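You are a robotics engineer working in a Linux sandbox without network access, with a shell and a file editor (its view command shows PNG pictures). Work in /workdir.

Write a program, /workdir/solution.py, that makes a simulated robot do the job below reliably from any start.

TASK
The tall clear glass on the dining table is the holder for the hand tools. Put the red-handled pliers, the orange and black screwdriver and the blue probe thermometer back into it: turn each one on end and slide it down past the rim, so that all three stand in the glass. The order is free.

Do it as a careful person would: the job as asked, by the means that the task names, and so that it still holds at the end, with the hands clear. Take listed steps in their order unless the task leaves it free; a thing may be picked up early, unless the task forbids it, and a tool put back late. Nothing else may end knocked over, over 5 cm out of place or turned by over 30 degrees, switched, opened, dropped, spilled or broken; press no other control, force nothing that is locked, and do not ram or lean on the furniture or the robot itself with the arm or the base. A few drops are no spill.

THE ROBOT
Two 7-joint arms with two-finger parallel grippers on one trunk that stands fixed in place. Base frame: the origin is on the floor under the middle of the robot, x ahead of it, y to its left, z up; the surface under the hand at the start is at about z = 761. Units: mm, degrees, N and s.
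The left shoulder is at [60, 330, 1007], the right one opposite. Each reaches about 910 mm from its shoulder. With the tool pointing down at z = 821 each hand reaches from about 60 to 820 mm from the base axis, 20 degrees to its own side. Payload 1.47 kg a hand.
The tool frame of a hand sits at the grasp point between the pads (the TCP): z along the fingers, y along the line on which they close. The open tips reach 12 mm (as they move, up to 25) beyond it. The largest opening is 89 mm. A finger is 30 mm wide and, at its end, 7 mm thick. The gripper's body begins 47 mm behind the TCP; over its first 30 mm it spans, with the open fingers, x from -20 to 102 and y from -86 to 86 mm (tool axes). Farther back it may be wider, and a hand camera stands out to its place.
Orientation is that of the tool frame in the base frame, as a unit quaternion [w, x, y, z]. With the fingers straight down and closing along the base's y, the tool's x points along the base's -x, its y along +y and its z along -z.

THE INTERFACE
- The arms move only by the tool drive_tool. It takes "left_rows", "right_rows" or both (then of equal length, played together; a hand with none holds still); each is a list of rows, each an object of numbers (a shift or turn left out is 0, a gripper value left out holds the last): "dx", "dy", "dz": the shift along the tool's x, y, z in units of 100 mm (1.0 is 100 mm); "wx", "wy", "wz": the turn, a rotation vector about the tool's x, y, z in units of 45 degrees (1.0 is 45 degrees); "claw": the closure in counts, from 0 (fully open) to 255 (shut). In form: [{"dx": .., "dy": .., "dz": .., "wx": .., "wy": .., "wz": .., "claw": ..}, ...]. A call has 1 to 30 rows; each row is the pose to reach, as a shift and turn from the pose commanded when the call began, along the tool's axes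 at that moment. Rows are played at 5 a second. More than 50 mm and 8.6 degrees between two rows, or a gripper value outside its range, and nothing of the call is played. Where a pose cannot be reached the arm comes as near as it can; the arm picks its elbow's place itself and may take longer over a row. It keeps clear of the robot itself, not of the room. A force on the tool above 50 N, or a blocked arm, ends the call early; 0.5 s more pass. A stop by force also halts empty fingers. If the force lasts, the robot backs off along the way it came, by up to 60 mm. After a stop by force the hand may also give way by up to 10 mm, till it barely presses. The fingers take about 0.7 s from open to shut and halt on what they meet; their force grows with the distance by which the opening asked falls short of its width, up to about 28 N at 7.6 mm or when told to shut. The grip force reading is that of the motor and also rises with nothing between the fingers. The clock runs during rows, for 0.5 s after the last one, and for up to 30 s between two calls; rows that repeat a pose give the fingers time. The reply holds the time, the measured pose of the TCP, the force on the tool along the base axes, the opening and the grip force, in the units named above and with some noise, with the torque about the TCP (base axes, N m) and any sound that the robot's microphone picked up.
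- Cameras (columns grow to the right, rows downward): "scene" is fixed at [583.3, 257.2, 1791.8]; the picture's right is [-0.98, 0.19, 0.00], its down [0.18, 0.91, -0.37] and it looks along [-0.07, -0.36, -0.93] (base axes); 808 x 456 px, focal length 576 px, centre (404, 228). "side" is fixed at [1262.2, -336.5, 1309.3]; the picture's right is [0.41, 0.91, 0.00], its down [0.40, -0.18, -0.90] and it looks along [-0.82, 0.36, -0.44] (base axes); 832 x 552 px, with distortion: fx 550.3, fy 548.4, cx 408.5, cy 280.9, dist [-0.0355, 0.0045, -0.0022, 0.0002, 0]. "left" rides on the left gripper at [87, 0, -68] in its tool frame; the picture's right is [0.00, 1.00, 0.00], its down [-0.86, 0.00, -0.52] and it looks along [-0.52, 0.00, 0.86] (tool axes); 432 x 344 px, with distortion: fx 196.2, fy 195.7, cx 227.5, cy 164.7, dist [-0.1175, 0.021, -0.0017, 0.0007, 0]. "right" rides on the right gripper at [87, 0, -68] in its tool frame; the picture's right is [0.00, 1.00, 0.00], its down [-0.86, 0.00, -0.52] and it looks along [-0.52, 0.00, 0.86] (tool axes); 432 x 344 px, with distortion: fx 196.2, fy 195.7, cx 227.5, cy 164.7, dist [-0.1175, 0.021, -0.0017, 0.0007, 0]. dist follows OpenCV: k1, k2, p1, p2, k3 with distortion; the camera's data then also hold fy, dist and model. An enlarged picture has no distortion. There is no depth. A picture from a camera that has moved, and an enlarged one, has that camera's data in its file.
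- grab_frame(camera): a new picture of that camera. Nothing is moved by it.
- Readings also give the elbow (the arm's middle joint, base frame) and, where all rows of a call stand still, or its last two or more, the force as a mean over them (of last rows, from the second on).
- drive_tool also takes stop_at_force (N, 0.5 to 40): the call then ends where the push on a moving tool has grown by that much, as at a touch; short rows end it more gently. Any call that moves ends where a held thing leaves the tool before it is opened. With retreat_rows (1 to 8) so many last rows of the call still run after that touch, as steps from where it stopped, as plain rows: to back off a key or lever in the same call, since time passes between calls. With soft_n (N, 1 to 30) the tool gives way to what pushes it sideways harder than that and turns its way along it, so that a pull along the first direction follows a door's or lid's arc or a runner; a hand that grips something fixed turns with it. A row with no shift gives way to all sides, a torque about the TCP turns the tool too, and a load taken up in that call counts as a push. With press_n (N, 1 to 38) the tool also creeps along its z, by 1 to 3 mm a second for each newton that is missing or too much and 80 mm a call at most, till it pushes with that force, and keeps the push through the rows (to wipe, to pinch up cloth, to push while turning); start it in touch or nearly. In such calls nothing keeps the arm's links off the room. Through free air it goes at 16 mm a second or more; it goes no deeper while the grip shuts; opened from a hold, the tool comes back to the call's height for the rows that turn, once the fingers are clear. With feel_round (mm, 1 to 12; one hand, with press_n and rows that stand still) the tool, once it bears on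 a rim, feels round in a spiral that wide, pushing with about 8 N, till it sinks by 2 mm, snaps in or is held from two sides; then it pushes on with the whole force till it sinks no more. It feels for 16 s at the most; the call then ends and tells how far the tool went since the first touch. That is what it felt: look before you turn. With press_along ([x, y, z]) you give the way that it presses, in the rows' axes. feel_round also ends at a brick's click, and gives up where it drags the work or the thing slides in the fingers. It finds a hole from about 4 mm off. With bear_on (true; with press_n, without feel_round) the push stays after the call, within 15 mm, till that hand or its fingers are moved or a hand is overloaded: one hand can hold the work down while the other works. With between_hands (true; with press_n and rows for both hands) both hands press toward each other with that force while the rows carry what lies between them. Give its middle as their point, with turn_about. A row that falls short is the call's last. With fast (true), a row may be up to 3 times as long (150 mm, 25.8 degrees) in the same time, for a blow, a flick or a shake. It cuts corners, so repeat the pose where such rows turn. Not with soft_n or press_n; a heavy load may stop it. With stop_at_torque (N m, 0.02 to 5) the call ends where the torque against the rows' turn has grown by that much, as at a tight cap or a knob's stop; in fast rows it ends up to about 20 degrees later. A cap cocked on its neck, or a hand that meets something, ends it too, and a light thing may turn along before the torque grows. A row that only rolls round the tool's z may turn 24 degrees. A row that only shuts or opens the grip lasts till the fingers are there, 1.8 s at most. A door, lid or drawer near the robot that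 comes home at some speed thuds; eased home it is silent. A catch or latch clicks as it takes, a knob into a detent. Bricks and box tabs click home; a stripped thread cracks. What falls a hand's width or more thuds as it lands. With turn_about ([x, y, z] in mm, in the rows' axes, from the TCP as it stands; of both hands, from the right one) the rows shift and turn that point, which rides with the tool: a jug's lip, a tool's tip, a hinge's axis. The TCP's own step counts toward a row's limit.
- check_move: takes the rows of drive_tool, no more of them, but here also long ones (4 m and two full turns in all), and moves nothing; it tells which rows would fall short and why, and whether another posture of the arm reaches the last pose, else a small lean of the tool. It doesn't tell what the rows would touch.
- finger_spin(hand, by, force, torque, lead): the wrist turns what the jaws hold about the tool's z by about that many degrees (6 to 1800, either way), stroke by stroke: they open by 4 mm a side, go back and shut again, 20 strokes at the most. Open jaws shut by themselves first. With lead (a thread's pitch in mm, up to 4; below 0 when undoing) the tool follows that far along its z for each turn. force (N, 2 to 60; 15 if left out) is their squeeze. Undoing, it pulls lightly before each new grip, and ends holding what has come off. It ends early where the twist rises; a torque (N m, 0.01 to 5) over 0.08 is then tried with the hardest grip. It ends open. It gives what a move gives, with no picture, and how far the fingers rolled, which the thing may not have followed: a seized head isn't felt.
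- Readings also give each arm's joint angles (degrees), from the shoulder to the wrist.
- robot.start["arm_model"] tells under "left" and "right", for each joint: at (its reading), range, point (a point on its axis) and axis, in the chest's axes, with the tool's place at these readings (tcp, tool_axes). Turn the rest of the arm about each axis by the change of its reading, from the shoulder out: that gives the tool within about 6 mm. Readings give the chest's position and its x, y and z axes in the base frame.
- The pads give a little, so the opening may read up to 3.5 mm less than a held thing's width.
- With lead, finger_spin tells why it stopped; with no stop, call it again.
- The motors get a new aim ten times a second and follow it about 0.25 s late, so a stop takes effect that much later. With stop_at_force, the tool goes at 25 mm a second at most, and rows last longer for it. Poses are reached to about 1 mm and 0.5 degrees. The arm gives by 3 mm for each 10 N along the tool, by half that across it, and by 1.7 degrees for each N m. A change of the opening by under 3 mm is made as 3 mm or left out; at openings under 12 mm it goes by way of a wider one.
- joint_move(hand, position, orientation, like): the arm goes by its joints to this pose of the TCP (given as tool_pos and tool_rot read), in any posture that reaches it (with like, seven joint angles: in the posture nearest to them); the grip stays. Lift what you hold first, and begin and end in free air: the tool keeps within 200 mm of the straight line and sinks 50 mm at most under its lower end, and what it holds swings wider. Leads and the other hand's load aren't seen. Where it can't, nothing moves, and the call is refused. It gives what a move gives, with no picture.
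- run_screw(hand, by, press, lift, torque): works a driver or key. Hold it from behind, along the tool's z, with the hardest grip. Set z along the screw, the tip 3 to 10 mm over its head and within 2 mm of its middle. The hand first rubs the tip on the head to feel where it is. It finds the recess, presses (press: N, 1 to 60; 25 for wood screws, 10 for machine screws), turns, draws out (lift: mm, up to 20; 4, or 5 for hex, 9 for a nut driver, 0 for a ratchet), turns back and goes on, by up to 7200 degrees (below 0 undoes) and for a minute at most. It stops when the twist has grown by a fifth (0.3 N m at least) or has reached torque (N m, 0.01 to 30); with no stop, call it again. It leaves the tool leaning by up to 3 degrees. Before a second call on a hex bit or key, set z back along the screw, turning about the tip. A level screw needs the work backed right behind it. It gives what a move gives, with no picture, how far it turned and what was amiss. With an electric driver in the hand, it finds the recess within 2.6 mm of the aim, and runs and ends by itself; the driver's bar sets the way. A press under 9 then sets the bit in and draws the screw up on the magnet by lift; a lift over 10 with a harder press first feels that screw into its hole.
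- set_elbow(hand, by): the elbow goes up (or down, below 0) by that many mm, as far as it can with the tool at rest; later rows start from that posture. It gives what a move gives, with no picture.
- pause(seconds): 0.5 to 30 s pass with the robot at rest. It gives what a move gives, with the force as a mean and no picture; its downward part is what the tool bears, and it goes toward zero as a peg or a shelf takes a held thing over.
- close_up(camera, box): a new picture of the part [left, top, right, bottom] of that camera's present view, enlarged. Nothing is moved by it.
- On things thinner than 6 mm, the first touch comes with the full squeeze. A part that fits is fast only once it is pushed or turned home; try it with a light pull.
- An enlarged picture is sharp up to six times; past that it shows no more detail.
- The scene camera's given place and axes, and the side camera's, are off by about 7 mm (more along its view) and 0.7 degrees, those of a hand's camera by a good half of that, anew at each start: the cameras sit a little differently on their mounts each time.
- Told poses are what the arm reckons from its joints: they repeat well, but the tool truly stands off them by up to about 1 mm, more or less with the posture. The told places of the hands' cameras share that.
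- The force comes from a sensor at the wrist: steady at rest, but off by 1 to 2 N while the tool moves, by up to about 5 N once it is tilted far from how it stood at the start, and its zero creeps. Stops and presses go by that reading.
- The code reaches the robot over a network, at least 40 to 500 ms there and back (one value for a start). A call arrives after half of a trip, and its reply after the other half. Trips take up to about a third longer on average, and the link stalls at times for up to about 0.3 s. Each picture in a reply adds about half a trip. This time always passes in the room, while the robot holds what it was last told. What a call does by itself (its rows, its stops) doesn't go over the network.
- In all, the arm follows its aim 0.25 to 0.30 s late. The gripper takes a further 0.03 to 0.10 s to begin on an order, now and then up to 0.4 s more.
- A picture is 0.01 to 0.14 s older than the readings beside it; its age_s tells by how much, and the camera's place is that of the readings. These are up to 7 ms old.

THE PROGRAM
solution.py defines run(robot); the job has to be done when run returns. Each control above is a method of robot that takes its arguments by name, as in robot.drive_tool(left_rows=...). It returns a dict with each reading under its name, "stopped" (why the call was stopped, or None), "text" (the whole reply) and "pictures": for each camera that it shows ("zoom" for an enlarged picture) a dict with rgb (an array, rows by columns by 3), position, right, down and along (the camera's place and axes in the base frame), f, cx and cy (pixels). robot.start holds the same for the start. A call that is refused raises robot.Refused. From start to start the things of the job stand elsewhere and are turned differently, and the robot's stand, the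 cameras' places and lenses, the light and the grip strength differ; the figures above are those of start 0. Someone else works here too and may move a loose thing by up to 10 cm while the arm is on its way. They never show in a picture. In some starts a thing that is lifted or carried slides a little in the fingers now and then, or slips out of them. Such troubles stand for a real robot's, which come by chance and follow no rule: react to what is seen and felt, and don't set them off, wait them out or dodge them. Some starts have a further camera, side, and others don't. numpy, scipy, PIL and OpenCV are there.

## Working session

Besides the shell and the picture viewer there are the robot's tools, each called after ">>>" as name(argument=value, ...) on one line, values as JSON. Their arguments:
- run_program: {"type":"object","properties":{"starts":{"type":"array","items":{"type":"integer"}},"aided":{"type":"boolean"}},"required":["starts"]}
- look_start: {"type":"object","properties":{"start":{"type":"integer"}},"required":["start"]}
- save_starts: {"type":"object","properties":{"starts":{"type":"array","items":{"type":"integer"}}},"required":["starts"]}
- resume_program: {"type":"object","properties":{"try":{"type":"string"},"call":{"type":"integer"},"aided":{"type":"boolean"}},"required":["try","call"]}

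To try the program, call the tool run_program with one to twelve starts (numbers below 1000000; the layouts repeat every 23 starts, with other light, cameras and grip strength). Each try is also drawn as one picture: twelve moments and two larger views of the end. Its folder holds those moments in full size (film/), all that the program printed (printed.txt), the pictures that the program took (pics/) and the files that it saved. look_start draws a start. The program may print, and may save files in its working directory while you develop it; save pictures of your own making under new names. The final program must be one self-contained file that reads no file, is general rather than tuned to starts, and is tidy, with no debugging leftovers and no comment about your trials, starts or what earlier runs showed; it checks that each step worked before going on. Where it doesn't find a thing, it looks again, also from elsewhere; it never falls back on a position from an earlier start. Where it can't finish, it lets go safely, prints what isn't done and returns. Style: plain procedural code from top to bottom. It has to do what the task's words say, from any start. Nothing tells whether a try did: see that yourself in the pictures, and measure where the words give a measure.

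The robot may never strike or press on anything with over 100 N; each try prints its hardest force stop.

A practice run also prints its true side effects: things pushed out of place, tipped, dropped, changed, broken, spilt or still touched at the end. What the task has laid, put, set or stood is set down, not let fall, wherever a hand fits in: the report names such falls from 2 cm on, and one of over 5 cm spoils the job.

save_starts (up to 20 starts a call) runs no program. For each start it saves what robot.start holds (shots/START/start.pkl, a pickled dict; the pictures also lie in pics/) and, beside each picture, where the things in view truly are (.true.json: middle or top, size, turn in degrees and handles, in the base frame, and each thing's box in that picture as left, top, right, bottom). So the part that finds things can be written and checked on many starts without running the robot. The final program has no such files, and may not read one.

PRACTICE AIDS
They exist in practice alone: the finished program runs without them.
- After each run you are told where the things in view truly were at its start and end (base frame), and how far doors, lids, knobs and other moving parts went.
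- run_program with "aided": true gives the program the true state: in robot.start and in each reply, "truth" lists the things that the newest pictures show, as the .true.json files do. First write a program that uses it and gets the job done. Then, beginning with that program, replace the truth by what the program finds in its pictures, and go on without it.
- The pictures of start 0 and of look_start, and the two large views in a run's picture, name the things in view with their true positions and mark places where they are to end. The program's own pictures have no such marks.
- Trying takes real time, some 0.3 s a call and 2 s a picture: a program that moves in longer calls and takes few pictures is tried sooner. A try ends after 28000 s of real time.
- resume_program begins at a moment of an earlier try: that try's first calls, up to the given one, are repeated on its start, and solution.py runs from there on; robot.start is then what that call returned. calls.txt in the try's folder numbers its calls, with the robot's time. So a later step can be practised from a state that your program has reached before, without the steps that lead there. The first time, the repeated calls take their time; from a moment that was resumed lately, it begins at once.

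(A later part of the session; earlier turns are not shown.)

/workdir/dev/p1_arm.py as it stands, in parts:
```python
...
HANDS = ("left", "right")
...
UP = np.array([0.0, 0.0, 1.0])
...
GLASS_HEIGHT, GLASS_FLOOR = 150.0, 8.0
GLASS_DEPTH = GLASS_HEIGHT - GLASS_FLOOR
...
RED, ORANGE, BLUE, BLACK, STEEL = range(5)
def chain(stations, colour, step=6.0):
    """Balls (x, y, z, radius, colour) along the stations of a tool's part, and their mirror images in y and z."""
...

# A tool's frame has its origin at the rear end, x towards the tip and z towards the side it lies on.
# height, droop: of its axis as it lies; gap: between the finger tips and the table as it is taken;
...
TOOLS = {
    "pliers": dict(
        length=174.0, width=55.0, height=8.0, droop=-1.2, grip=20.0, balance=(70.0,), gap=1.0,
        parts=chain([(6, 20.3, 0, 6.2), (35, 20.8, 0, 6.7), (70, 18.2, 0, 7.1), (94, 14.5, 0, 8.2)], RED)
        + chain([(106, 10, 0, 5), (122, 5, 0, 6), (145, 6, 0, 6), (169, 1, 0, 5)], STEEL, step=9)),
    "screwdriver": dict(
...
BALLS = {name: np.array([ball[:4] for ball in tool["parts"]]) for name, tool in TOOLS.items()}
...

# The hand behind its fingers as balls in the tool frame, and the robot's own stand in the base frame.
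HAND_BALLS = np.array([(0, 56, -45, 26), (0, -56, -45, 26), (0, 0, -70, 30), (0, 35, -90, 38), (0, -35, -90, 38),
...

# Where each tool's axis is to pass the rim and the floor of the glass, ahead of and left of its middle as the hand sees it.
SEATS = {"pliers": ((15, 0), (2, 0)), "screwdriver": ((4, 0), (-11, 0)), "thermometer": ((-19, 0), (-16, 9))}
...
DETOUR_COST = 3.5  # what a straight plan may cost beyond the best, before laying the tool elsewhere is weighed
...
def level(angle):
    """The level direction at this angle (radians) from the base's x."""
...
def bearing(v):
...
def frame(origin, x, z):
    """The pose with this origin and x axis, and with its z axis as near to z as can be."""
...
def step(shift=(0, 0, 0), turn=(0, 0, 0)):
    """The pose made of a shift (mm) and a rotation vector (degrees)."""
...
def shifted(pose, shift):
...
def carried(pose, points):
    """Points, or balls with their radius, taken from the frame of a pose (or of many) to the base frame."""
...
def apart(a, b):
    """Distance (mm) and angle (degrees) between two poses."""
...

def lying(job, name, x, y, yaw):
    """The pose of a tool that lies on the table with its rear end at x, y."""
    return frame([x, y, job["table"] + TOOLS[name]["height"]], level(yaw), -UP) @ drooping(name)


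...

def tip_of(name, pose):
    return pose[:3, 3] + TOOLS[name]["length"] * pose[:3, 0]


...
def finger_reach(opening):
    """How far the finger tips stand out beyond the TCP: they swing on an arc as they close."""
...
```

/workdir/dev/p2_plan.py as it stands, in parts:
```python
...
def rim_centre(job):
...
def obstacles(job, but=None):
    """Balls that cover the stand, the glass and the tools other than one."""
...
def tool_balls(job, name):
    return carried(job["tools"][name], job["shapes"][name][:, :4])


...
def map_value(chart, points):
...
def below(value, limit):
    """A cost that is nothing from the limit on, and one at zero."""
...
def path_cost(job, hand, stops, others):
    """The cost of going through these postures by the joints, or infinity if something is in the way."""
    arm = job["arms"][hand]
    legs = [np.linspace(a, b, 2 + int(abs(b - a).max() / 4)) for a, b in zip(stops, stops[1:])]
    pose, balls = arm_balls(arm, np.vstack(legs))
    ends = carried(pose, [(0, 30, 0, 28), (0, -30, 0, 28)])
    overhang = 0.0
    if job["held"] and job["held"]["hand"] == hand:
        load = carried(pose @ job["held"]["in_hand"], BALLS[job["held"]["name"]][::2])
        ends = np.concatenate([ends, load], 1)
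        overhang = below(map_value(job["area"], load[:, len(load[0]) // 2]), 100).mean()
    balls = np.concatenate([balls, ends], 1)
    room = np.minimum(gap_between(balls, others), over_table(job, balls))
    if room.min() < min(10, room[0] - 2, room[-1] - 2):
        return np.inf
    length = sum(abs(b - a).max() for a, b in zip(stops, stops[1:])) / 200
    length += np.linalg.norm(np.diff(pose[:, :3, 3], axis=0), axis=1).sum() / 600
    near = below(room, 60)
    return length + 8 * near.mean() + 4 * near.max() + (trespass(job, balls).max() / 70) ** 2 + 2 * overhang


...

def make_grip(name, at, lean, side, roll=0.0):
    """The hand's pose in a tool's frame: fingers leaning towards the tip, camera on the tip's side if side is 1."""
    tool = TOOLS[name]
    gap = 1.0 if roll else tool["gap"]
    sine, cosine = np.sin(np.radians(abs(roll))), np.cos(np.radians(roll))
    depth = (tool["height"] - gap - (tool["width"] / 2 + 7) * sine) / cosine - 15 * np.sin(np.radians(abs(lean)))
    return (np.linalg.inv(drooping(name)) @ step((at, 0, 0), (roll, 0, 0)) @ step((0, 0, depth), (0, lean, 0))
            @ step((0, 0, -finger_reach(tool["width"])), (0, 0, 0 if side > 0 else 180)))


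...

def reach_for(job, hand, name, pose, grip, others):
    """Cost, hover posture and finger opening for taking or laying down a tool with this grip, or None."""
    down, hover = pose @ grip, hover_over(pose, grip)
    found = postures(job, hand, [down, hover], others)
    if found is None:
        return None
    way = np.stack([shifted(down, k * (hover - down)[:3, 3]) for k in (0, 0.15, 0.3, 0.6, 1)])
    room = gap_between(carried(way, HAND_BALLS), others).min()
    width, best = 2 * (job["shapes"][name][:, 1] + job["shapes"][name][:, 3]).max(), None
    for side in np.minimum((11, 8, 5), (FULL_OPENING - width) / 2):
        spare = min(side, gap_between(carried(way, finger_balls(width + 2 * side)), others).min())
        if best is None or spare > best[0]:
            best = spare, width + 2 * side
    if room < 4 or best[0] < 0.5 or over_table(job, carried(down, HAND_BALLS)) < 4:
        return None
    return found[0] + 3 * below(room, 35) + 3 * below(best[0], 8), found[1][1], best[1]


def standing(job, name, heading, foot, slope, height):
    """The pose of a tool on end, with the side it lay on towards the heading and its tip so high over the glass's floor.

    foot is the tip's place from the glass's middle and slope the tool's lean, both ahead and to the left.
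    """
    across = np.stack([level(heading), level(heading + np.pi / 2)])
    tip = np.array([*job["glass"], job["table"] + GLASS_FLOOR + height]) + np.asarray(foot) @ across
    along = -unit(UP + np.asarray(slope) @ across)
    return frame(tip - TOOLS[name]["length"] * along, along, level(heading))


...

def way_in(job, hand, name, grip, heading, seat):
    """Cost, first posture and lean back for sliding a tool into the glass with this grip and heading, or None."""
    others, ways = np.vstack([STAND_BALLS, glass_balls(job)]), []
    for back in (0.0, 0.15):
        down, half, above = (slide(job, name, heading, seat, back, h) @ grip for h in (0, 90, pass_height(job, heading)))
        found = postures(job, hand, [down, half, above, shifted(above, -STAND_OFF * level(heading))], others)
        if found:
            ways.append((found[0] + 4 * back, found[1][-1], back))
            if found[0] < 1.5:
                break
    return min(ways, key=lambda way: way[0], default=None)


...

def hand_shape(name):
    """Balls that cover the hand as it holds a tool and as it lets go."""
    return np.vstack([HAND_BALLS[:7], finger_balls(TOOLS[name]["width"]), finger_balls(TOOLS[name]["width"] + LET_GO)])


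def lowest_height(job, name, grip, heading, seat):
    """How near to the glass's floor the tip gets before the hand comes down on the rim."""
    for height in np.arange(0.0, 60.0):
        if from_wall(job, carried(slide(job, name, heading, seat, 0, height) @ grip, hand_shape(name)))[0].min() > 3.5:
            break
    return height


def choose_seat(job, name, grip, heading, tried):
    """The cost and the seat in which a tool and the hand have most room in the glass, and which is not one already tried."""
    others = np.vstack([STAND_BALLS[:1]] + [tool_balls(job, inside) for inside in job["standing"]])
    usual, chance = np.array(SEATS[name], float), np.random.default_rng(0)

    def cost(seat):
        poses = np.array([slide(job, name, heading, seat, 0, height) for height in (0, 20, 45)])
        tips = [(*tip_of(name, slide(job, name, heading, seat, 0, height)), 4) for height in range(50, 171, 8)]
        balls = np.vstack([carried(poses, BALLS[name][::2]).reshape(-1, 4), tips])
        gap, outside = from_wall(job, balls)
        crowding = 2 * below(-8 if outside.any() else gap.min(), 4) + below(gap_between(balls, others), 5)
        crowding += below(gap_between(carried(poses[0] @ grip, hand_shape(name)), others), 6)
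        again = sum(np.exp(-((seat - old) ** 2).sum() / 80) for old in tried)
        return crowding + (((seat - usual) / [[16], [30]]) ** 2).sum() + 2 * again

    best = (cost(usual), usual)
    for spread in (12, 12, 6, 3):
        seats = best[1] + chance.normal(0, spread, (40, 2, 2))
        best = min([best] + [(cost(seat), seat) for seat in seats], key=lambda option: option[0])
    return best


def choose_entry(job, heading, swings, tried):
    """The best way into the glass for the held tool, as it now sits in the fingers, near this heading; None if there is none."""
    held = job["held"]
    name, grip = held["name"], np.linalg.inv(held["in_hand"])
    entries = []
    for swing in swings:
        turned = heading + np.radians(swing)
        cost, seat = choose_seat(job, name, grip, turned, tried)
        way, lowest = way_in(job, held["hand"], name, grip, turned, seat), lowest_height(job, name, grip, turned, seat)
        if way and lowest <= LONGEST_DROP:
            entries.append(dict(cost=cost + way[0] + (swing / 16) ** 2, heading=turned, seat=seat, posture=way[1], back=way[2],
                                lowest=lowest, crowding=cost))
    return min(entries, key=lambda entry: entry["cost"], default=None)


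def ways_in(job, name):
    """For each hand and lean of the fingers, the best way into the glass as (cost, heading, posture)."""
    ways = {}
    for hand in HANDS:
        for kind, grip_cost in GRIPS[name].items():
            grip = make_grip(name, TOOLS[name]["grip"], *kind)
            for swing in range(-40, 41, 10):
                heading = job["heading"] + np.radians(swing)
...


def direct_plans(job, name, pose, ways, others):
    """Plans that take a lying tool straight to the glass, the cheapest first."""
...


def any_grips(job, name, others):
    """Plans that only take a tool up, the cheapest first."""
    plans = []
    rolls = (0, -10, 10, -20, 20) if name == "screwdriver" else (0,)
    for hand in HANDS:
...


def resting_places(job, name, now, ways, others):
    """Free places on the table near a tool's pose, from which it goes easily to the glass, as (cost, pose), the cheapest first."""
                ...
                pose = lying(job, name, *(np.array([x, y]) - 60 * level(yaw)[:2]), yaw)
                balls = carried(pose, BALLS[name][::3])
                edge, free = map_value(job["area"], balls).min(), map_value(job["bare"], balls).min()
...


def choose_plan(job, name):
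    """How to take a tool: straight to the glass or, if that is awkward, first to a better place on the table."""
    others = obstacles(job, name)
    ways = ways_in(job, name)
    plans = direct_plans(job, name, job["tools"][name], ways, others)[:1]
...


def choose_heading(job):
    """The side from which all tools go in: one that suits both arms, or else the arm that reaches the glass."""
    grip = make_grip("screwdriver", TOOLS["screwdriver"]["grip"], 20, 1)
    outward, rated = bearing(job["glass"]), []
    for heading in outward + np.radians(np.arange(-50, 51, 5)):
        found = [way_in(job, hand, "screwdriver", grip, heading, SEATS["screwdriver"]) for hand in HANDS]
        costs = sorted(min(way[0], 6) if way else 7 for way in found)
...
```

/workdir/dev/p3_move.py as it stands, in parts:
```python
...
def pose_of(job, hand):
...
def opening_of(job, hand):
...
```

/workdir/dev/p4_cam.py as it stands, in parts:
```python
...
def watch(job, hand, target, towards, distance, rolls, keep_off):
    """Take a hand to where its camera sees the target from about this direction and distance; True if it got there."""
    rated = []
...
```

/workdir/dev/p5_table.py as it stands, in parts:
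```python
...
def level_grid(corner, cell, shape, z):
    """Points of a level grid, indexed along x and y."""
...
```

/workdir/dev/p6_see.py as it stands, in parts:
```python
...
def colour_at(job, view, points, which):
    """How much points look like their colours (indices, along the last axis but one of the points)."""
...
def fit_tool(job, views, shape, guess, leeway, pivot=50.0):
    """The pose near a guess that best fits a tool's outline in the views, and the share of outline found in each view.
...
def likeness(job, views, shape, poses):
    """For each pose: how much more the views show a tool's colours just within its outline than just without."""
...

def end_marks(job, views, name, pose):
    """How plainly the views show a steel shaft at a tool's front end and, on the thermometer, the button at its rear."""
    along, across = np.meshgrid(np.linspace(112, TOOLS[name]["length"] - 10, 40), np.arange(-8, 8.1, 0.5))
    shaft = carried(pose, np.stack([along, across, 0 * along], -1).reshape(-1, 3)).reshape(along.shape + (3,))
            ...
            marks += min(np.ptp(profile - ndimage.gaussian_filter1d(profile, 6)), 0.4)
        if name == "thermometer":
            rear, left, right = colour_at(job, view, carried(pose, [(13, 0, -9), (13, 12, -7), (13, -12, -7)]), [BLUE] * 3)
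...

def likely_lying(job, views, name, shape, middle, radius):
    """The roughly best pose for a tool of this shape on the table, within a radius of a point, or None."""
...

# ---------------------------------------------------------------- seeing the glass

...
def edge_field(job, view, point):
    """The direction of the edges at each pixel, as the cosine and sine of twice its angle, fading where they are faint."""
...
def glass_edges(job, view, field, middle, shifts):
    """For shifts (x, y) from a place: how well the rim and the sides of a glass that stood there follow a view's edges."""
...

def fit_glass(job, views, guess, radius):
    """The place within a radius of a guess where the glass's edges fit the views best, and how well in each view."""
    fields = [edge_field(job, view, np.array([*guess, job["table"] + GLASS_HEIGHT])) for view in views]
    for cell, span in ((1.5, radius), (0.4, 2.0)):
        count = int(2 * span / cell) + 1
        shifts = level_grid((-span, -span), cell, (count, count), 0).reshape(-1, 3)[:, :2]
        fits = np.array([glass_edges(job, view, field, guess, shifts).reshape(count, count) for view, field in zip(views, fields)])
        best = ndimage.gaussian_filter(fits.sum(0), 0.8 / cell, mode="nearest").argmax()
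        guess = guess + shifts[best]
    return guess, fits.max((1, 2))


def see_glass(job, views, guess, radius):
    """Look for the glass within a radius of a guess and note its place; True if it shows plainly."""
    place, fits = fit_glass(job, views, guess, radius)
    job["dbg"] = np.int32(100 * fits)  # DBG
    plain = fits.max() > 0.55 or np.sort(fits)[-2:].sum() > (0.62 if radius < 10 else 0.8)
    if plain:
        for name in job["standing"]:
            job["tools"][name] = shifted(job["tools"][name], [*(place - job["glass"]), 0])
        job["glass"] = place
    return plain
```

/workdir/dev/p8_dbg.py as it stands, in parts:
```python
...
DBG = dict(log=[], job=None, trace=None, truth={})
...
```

View /workdir/m0.png

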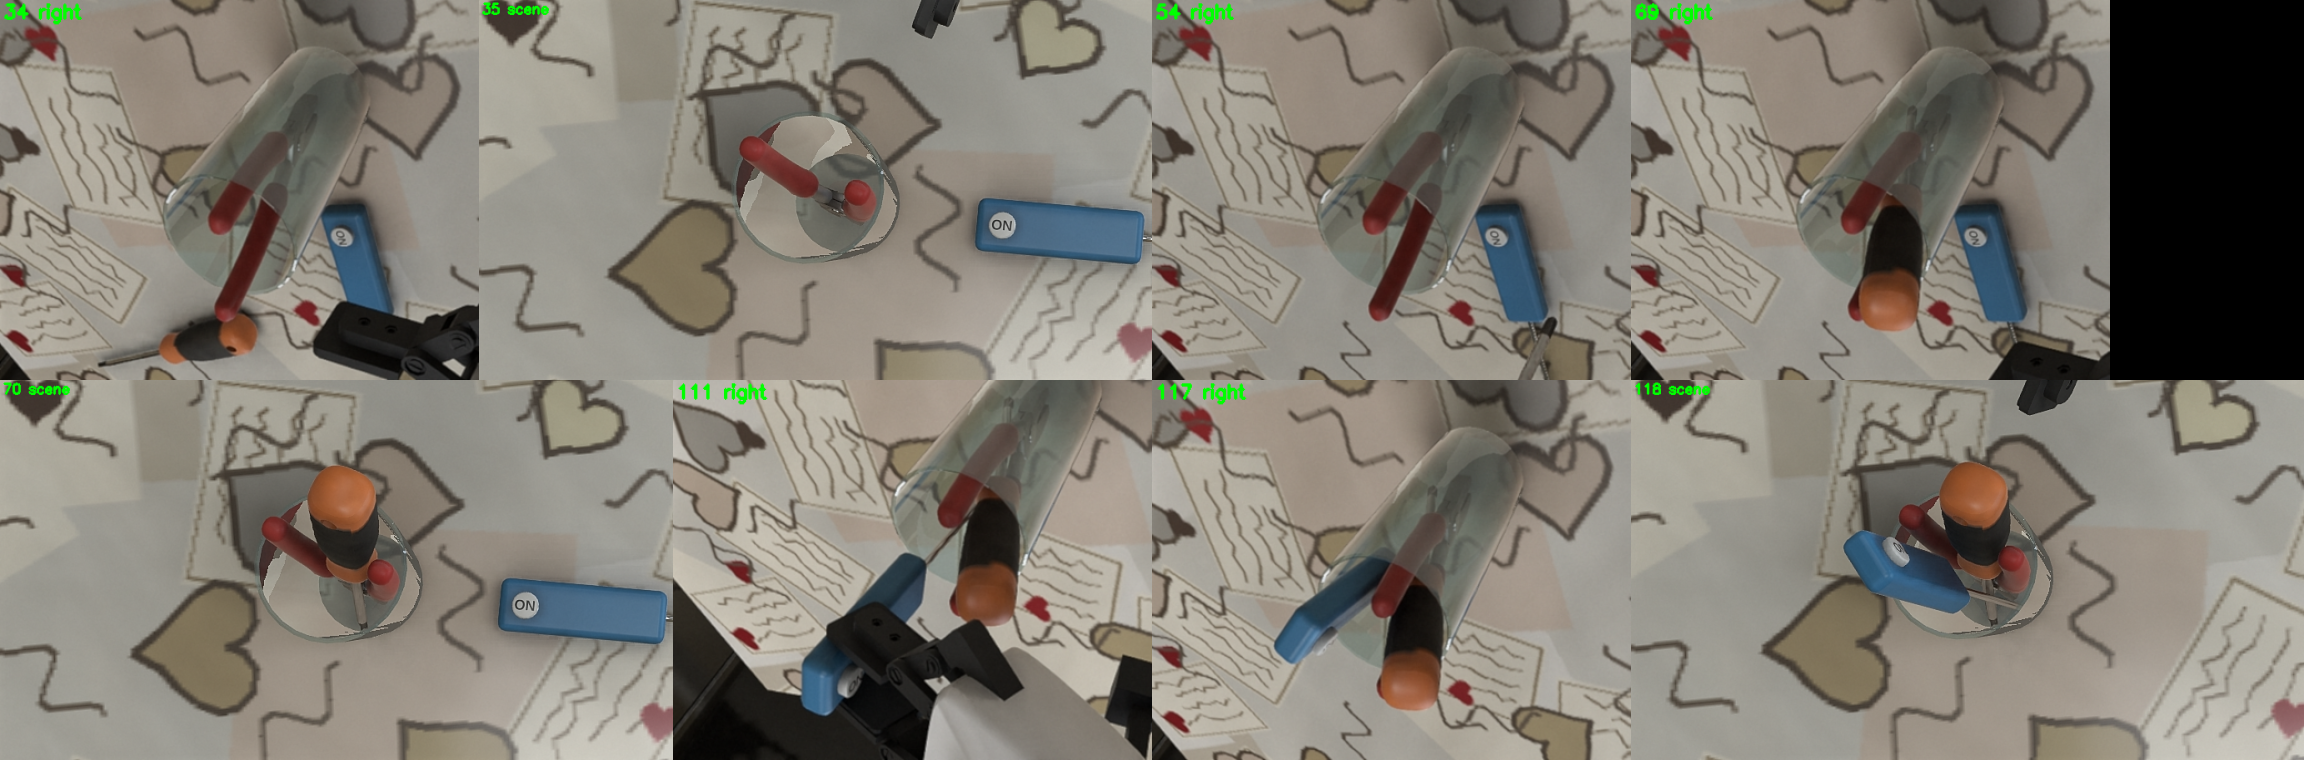

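```bash
cd /workdir; python3 - <<'EOF'
import re
def edit(path):
    global s,cur
    cur=path;s=open(path).read()
def rep(a,b):
    global s
    assert a in s,a
    s=s.replace(a,b)
def block(a,b,new):
    global s
    i=s.index(a);j=s.index(b,i) if b else len(s);s=s[:i]+new+s[j:]
def save(): open(cur,'w').write(s)

edit('dev/p1_arm.py')
block("# A tool's frame has its origin","# The hand behind its fingers",'''def swung_open(parts, angle):
    """The pliers' balls with each half turned by this angle (degrees) about their hinge."""
    halves = (parts[:, 0] - HINGE + 1j * parts[:, 1]) * np.exp(1j * np.radians(angle) * np.sign(parts[:, 1] * (parts[:, 0] - HINGE)))
    return np.column_stack([halves.real + HINGE, halves.imag, parts[:, 2:]])


# A tool's frame has its origin at the rear end, x towards the tip and z towards the side it lies on.
# height, droop: of its axis as it lies; gap: between the finger tips and the table as it is taken;
# grip: where along it to hold it for the glass; balance: where to hold it to lay it elsewhere;
# leans: (lean of the fingers towards the tip, camera towards the tip or away from it) for the glass, with their cost;
# seat: where its axis is to pass the rim and the floor of the glass, ahead of and left of the middle as the hand sees it.
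HINGE = 131.0
LIGHT_LEANS = {(10, 1): 0.4, (20, 1): 0.0, (32, 1): 0.3, (42, 1): 1.2, (10, -1): 0.4}
# The heavy pliers stay put only if the pads lie squarely on their handles.
PLIERS = dict(
    name="pliers", length=174.0, width=55.0, height=8.0, droop=-1.2, gap=1.0, grip=20.0, balance=(70.0, 92.0),
    leans={(2, 1): 0.2, (2, -1): 0.0}, seat=((15, 0), (2, 0)),
    parts=np.array(chain([(6, 20.3, 0, 6.2), (35, 20.8, 0, 6.7), (70, 18.2, 0, 7.1), (94, 14.5, 0, 8.2)], RED)
                   + chain([(106, 10, 0, 5), (122, 5, 0, 6), (145, 6, 0, 6), (169, 1, 0, 5)], STEEL, step=9)))
SCREWDRIVER = dict(
    name="screwdriver", length=204.0, width=33.0, height=14.5, droop=3.3, gap=4.0, grip=30.0, balance=(50.0, 35.0),
    leans=LIGHT_LEANS, seat=((4, 0), (-11, 0)),
    parts=np.array(chain([(10.5, 4.7, 4.7, 10.5), (14.5, 4.8, 4.8, 10.6)], ORANGE, step=4)
                   + chain([(24, 0, 0, 16), (56, 0, 0, 16), (70, 0, 0, 14)], BLACK, step=7.5)
                   + chain([(81, 4.0, 4.0, 7.8), (87, 4.0, 4.0, 7.8), (94.5, 4.4, 4.4, 8)], ORANGE, step=4.5)
                   + chain([(106, 0, 0, 3), (201, 0, 0, 3)], STEEL, step=8)))
THERMOMETER = dict(
    name="thermometer", length=215.0, width=32.0, height=8.0, droop=0.0, gap=1.0, grip=34.0, balance=(55.0,),
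    leans=LIGHT_LEANS, seat=((-19, 0), (-16, 9)),
    parts=np.array(chain([(4.5, 11.5, 3.5, 4.5), (95.5, 11.5, 3.5, 4.5)], BLUE, step=5.5)
                   + chain([(8, 0, 0, 8), (92, 0, 0, 8)], BLUE, step=8) + chain([(103, 0, 0, 2), (213, 0, 0, 2)], STEEL, step=8)))
# On its narrow side the thermometer is taken by its faces, well ahead of its button.
THERMOMETER_ON_EDGE = dict(
    THERMOMETER, width=16.0, height=16.0, gap=7.0, grip=54.0, balance=(68.0,), seat=((-16, 0), (-16, 9)),
    leans={(10, 1): 0.3, (20, 1): 0.0, (30, 1): 0.3, (10, -1): 0.4}, parts=THERMOMETER["parts"][:, [0, 2, 1, 3, 4]])
# The forms in which each tool may be found, in the order in which the tools go into the glass.
FORMS = {"pliers": [dict(PLIERS, parts=swung_open(PLIERS["parts"], angle)) for angle in np.arange(0, 19, 1.75)],
         "screwdriver": [SCREWDRIVER], "thermometer": [THERMOMETER, THERMOMETER_ON_EDGE]}

''')
block("# Where each tool's axis is to pass","HOVER = ","")
block("def lying(job","# -----",'''def lying(job, tool, x, y, yaw):
    """The pose of a tool that lies on the table with its rear end at x, y."""
    return frame([x, y, job["table"] + tool["height"]], level(yaw), -UP) @ drooping(tool)


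def drooping(tool):
    """How a lying tool's axis tips from the level, about its handle."""
    return step((30, 0, 0), (0, -tool["droop"], 0)) @ step((-30, 0, 0))


def tip_of(tool, pose):
    return pose[:3, 3] + tool["length"] * pose[:3, 0]


def balls_of(tool, pose, every=1):
    return carried(pose, tool["parts"][::every, :4])


def gripped(tool):
    """The form that a tool takes between the fingers, which shut the pliers."""
    return PLIERS if tool["name"] == "pliers" else tool


''')
save()

edit('dev/p2_plan.py')
rep('carried(job["tools"][name], job["shapes"][name][:, :4])','balls_of(job["forms"][name], job["tools"][name])')
rep('carried(pose @ job["held"]["in_hand"], BALLS[job["held"]["name"]][::2])','balls_of(job["held"]["tool"], pose @ job["held"]["in_hand"], 2)')
rep('''def make_grip(name, at, lean, side, roll=0.0):''','''def make_grip(tool, at, lean, side, roll=0.0):''')
rep('''    tool = TOOLS[name]
''','')
rep('drooping(name)','drooping(tool)')
rep('''def reach_for(job, hand, name, pose''','''def span_at(tool, grip):
    """How wide a tool is where the fingers of this grip pass it."""
    x, y, z, radius = balls_of(tool, np.linalg.inv(grip)).T
    return 2 * (abs(y) + radius)[(abs(x) < 15 + radius / 2) & (z < 25 + radius)].max(initial=0)


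def reach_for(job, hand, tool, pose''')
rep('''2 * (job["shapes"][name][:, 1] + job["shapes"][name][:, 3]).max(), None''','span_at(tool, grip), None')
for f in ('standing','slide','lowest_height','choose_seat','ways_in','direct_plans','resting_places'):
    s=s.replace(f+'(job, name',f+'(job, tool')
s=s.replace('way_in(job, hand, name','way_in(job, hand, tool').replace('reach_for(job, hand, name','reach_for(job, hand, tool')
s=s.replace('hand_shape(name)','hand_shape(tool)').replace('tip_of(name','tip_of(tool').replace('make_grip(name','make_grip(tool').replace('lying(job, name','lying(job, tool')
s=s.replace('TOOLS[name]','tool').replace('SEATS[name]','tool["seat"]').replace('GRIPS[name]','tool["leans"]')
rep('carried(poses, BALLS[name][::2])','balls_of(tool, poses, 2)')
rep('carried(pose, BALLS[name][::3])','balls_of(tool, pose, 3)')
rep('''        return crowding + (((seat - usual) / [[16], [30]]) ** 2).sum() + 2 * again''','''        blocking = below(seat[0, 0] - seat[1, 0] + 20, 28) if len(job["standing"]) < len(FORMS) - 1 else 0
        return crowding + (((seat - usual) / [[16], [30]]) ** 2).sum() + 2 * again + 3 * blocking''')
rep('''    """The cost and the seat in which a tool and the hand have most room in the glass, and which is not one already tried."""''',
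'''    """The cost and the seat in which a tool and the hand have most room in the glass, and which is not one already tried.

    While more tools are to come it should lean away from the hand, so that it doesn't block their way.
    """''')
rep('''    name, grip = held["name"], np.linalg.inv(held["in_hand"])''','''    tool, grip = held["tool"], np.linalg.inv(held["in_hand"])''')
rep('way_in(job, held["hand"], name','way_in(job, held["hand"], tool')
rep('def any_grips(job, name, others):','def any_grips(job, tool, pose, others):')
rep('if name == "screwdriver" else','if tool is SCREWDRIVER else')
rep('reach_for(job, hand, tool, job["tools"][name], grip, others)','reach_for(job, hand, tool, pose, grip, others)')
block('    others = obstacles(job, name)\n    ways = ways_in','def choose_heading','''    tool, now, others = job["forms"][name], job["tools"][name], obstacles(job, name)
    ways = ways_in(job, gripped(tool))
    plans = direct_plans(job, tool, now, ways, others)[:1]
    if not ways or (plans and plans[0]["cost"] < min(way[0] for way in ways.values()) + DETOUR_COST):
        return plans[0] if plans else None
    grips = any_grips(job, tool, now, others)
    grips = [plan for hand in HANDS for plan in [p for p in grips if p["hand"] == hand][:4]]
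    for cost, pose in resting_places(job, gripped(tool), now, ways, others)[:40]:
        for plan in grips:
            found = reach_for(job, plan["hand"], gripped(tool), pose, plan["grip"], others)
            if found:
                turn = abs(found[1] - plan["posture"]).max() / 150
                plans.append(dict(plan, cost=plan["cost"] + found[0] + cost + turn + 1, rest=pose, next=found[1]))
    return min(plans, key=lambda plan: plan["cost"], default=None)


''')
rep('make_grip("screwdriver", TOOLS["screwdriver"]["grip"], 20, 1)','make_grip(SCREWDRIVER, SCREWDRIVER["grip"], 20, 1)')
rep('way_in(job, hand, "screwdriver", grip, heading, SEATS["screwdriver"])','way_in(job, hand, SCREWDRIVER, grip, heading, SCREWDRIVER["seat"])')
save()

edit('dev/p4_cam.py')
rep('''    """Take a hand to where its camera''','''    """Take a free hand to where its camera''')
save()

edit('dev/p6_see.py')
rep('def end_marks(job, views, name, pose):','def end_marks(job, views, tool, pose):')
rep('TOOLS[name]["length"] - 10','tool["length"] - 10')
rep('if name == "thermometer":','if tool is THERMOMETER:')
block('def likely_lying(','# ---------------------------------------------------------------- seeing the glass','''def likely_lying(job, views, tool, middle, radius):
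    """The roughly best pose for a tool on the table, within a radius of a point, or None."""
    anchor = tool["parts"][len(tool["parts"]) // 6]
    count = int(radius / 2) + 1
    places = level_grid(middle[:2] - radius, 4.0, (count, count), job["table"] + tool["height"]).reshape(-1, 3)
    places = places[map_value(job["area"], places) > -120]
    if not len(places):
        return None
    colour = sum(colour_at(job, view, places[:, None], [int(anchor[4])])[:, 0] for view in views)
    places = places[np.argsort(-colour)[:min(500, (colour > 0.5 * max(colour.max(), 1)).sum())]]
    if not len(places):
        return None
    turned = np.array([lying(job, tool, 0, 0, yaw) for yaw in np.radians(np.arange(0, 360, 8))])
    poses = np.repeat(turned[None], len(places), 0)
    poses[..., :2, 3] += places[:, None, :2] - carried(turned, [anchor])[:, 0, :2]
    poses = poses.reshape(-1, 4, 4)
    return poses[likeness(job, views, tool["parts"], poses).argmax()]


def see_lying(job, views, name):
    """Look for a tool on the table, near where it was last seen or else anywhere, and note it; True if it shows plainly."""
    last = job["tools"].get(name)
    region = (job["middle"], 800) if last is None else (carried(last, [(50, 0, 0)])[0], 180)
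    rated = []
    for tool in sorted(FORMS[name], key=lambda form: form is not job["forms"][name]):
        guesses = [] if last is None else [(0.1, lying(job, tool, *last[:2, 3], bearing(last[:3, 0])))]
        best = likely_lying(job, views, tool, *region)
        if best is not None:
            guesses += [(0, best), (0, lying(job, tool, *carried(best, [(101, 0, 0)])[0, :2], bearing(-best[:3, 0])))]
        for bonus, guess in guesses:
            pose, shares = fit_tool(job, views, tool["parts"], guess, (20, 20, 1, 2, 1, 20))
            rated.append((shares.sum() + 0.5 * end_marks(job, views, tool, pose) + bonus, shares.max(), pose, tool))
        if rated and max(option[1] for option in rated) > 0.85:
            break
    _, share, pose, tool = max(rated, key=lambda option: option[0], default=(0, 0, None, None))
    job["dbg"] = round(share, 2), [form is tool for form in FORMS[name]].index(True) if tool else None  # DBG
    if share > 0.45:
        job["tools"][name], job["forms"][name] = lying(job, tool, *pose[:2, 3], bearing(pose[:3, 0])), tool
    return share > 0.45


def see_standing(job, views, name):
    """Look for a tool in the glass and note it; True if it is seen to stand on the glass's floor."""
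    chance, forms = np.random.default_rng(0), FORMS[name][:4]
    poses = [job["tools"][name]] if name in job["standing"] else []
    while len(poses) < 1200:
        foot, at_rim = (radius * np.sqrt(chance.random()) * level(chance.uniform(0, 2 * np.pi))[:2] for radius in (24, 26))
        poses.append(standing(job, forms[0], job["heading"] + chance.normal(0, 0.7), foot, (at_rim - foot) / GLASS_DEPTH, 0))
    fits = []
    for tool in forms:
        for k in [0, *np.argsort(-likeness(job, views, tool["parts"], np.array(poses)))[:3]]:
            fits.append((*fit_tool(job, views, tool["parts"], poses[k], (6, 8, 8, 20, 6, 6)), tool))
    pose, shares, tool = max(fits, key=lambda fit: fit[1].sum())
    tip = tip_of(tool, pose) - rim_centre(job) + GLASS_DEPTH * UP
    job["dbg"] = np.int32(tip), np.int32(100 * shares)  # DBG
    stands = shares.sum() > 0.6 and np.linalg.norm(tip[:2]) < 40 and abs(tip[2]) < 12
    if stands:
        job["tools"][name], job["forms"][name] = pose, tool
    return stands


def see_held(job, views):
    """Measure how the held tool sits in the fingers, where it can slide and swing; True if it shows plainly."""
    held = job["held"]
    hand, shape = pose_of(job, held["hand"]), held["tool"]["parts"]
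    pads = finger_reach(opening_of(job, held["hand"])) - 8
    poses = np.array([hand @ step((x, 0, pads), (0, swing, 0)) @ step((0, 0, z - pads)) @ held["in_hand"]
                      for swing in range(-72, 73, 6) for x in range(-24, 25, 6) for z in (-6, 0, 6, 12)])
    fits = []
    for guess in (hand @ held["in_hand"], poses[likeness(job, views, shape, poses).argmax()]):
        pivot = (np.linalg.inv(guess) @ hand @ [0, 0, pads, 1])[0]
        fits.append(fit_tool(job, views, shape, guess, (10, 1.5, 5, 3, 12, 2), pivot))
    pose, shares = fits[0] if fits[0][1].sum() > fits[1][1].sum() - 0.1 else fits[1]
    job["dbg"] = np.int32(100 * shares)  # DBG
    plain = shares.max() > 0.45 and (apart(pose, hand @ held["in_hand"])[1] < 12 or (shares > 0.25).sum() > 1)
    if plain:
        held["in_hand"] = np.linalg.inv(hand) @ pose
    return plain


''')
block('def fit_glass(',None,'''def fit_glass(job, views, guess, radius):
    """The place within a radius of a guess where the glass's edges fit the views best, and how well in each view there.

    Where the views leave it open, the glass is taken to have stayed where it was.
    """
    fields = [edge_field(job, view, np.array([*guess, job["table"] + GLASS_HEIGHT])) for view in views]
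    for cell, span in ((1.5, radius), (0.4, 2.0)):
        count = int(2 * span / cell) + 1
        shifts = level_grid((-span, -span), cell, (count, count), 0).reshape(-1, 3)[:, :2]
        fits = np.array([glass_edges(job, view, field, guess, shifts) for view, field in zip(views, fields)]).clip(0)
        stayed = 0 if job["glass"] is None else 0.25 * np.exp(-((guess + shifts - job["glass"]) ** 2).sum(1) / 18)
        best = ndimage.gaussian_filter((fits.sum(0) + stayed).reshape(count, count), 0.8 / cell, mode="nearest").argmax()
        guess = guess + shifts[best]
    return guess, fits.max(1)


def see_glass(job, views, guess, radius):
    """Look for the glass within a radius of a guess and note its place; True if it shows plainly, at a new place in two views."""
    if not views:
        return False
    place, fits = fit_glass(job, views, guess, radius)
    job["dbg"] = np.int32(100 * fits)  # DBG
    stayed = job["glass"] is not None and np.linalg.norm(place - job["glass"]) < 5
    plain = fits.sum() > 0.65 if stayed else fits.sum() > 0.95 and (fits > 0.35).sum() > 1
    if plain:
        for name in job["standing"]:
            job["tools"][name] = shifted(job["tools"][name], [*(place - job["glass"]), 0])
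        job["glass"] = place
    return plain
''')
save()
EOF
grep -n "name" dev/p2_plan.py | cut -c1-150
```

```text
25:    return np.vstack([STAND_BALLS, glass_balls(job)] + [tool_balls(job, name) for name in job["tools"] if name != but])
28:def tool_balls(job, name):
29:    return balls_of(job["forms"][name], job["tools"][name])
196:    balls = np.vstack([np.zeros((0, 4))] + [tool_balls(job, name) for name in job["standing"]])
345:def choose_plan(job, name):
347:    tool, now, others = job["forms"][name], job["tools"][name], obstacles(job, name)
```

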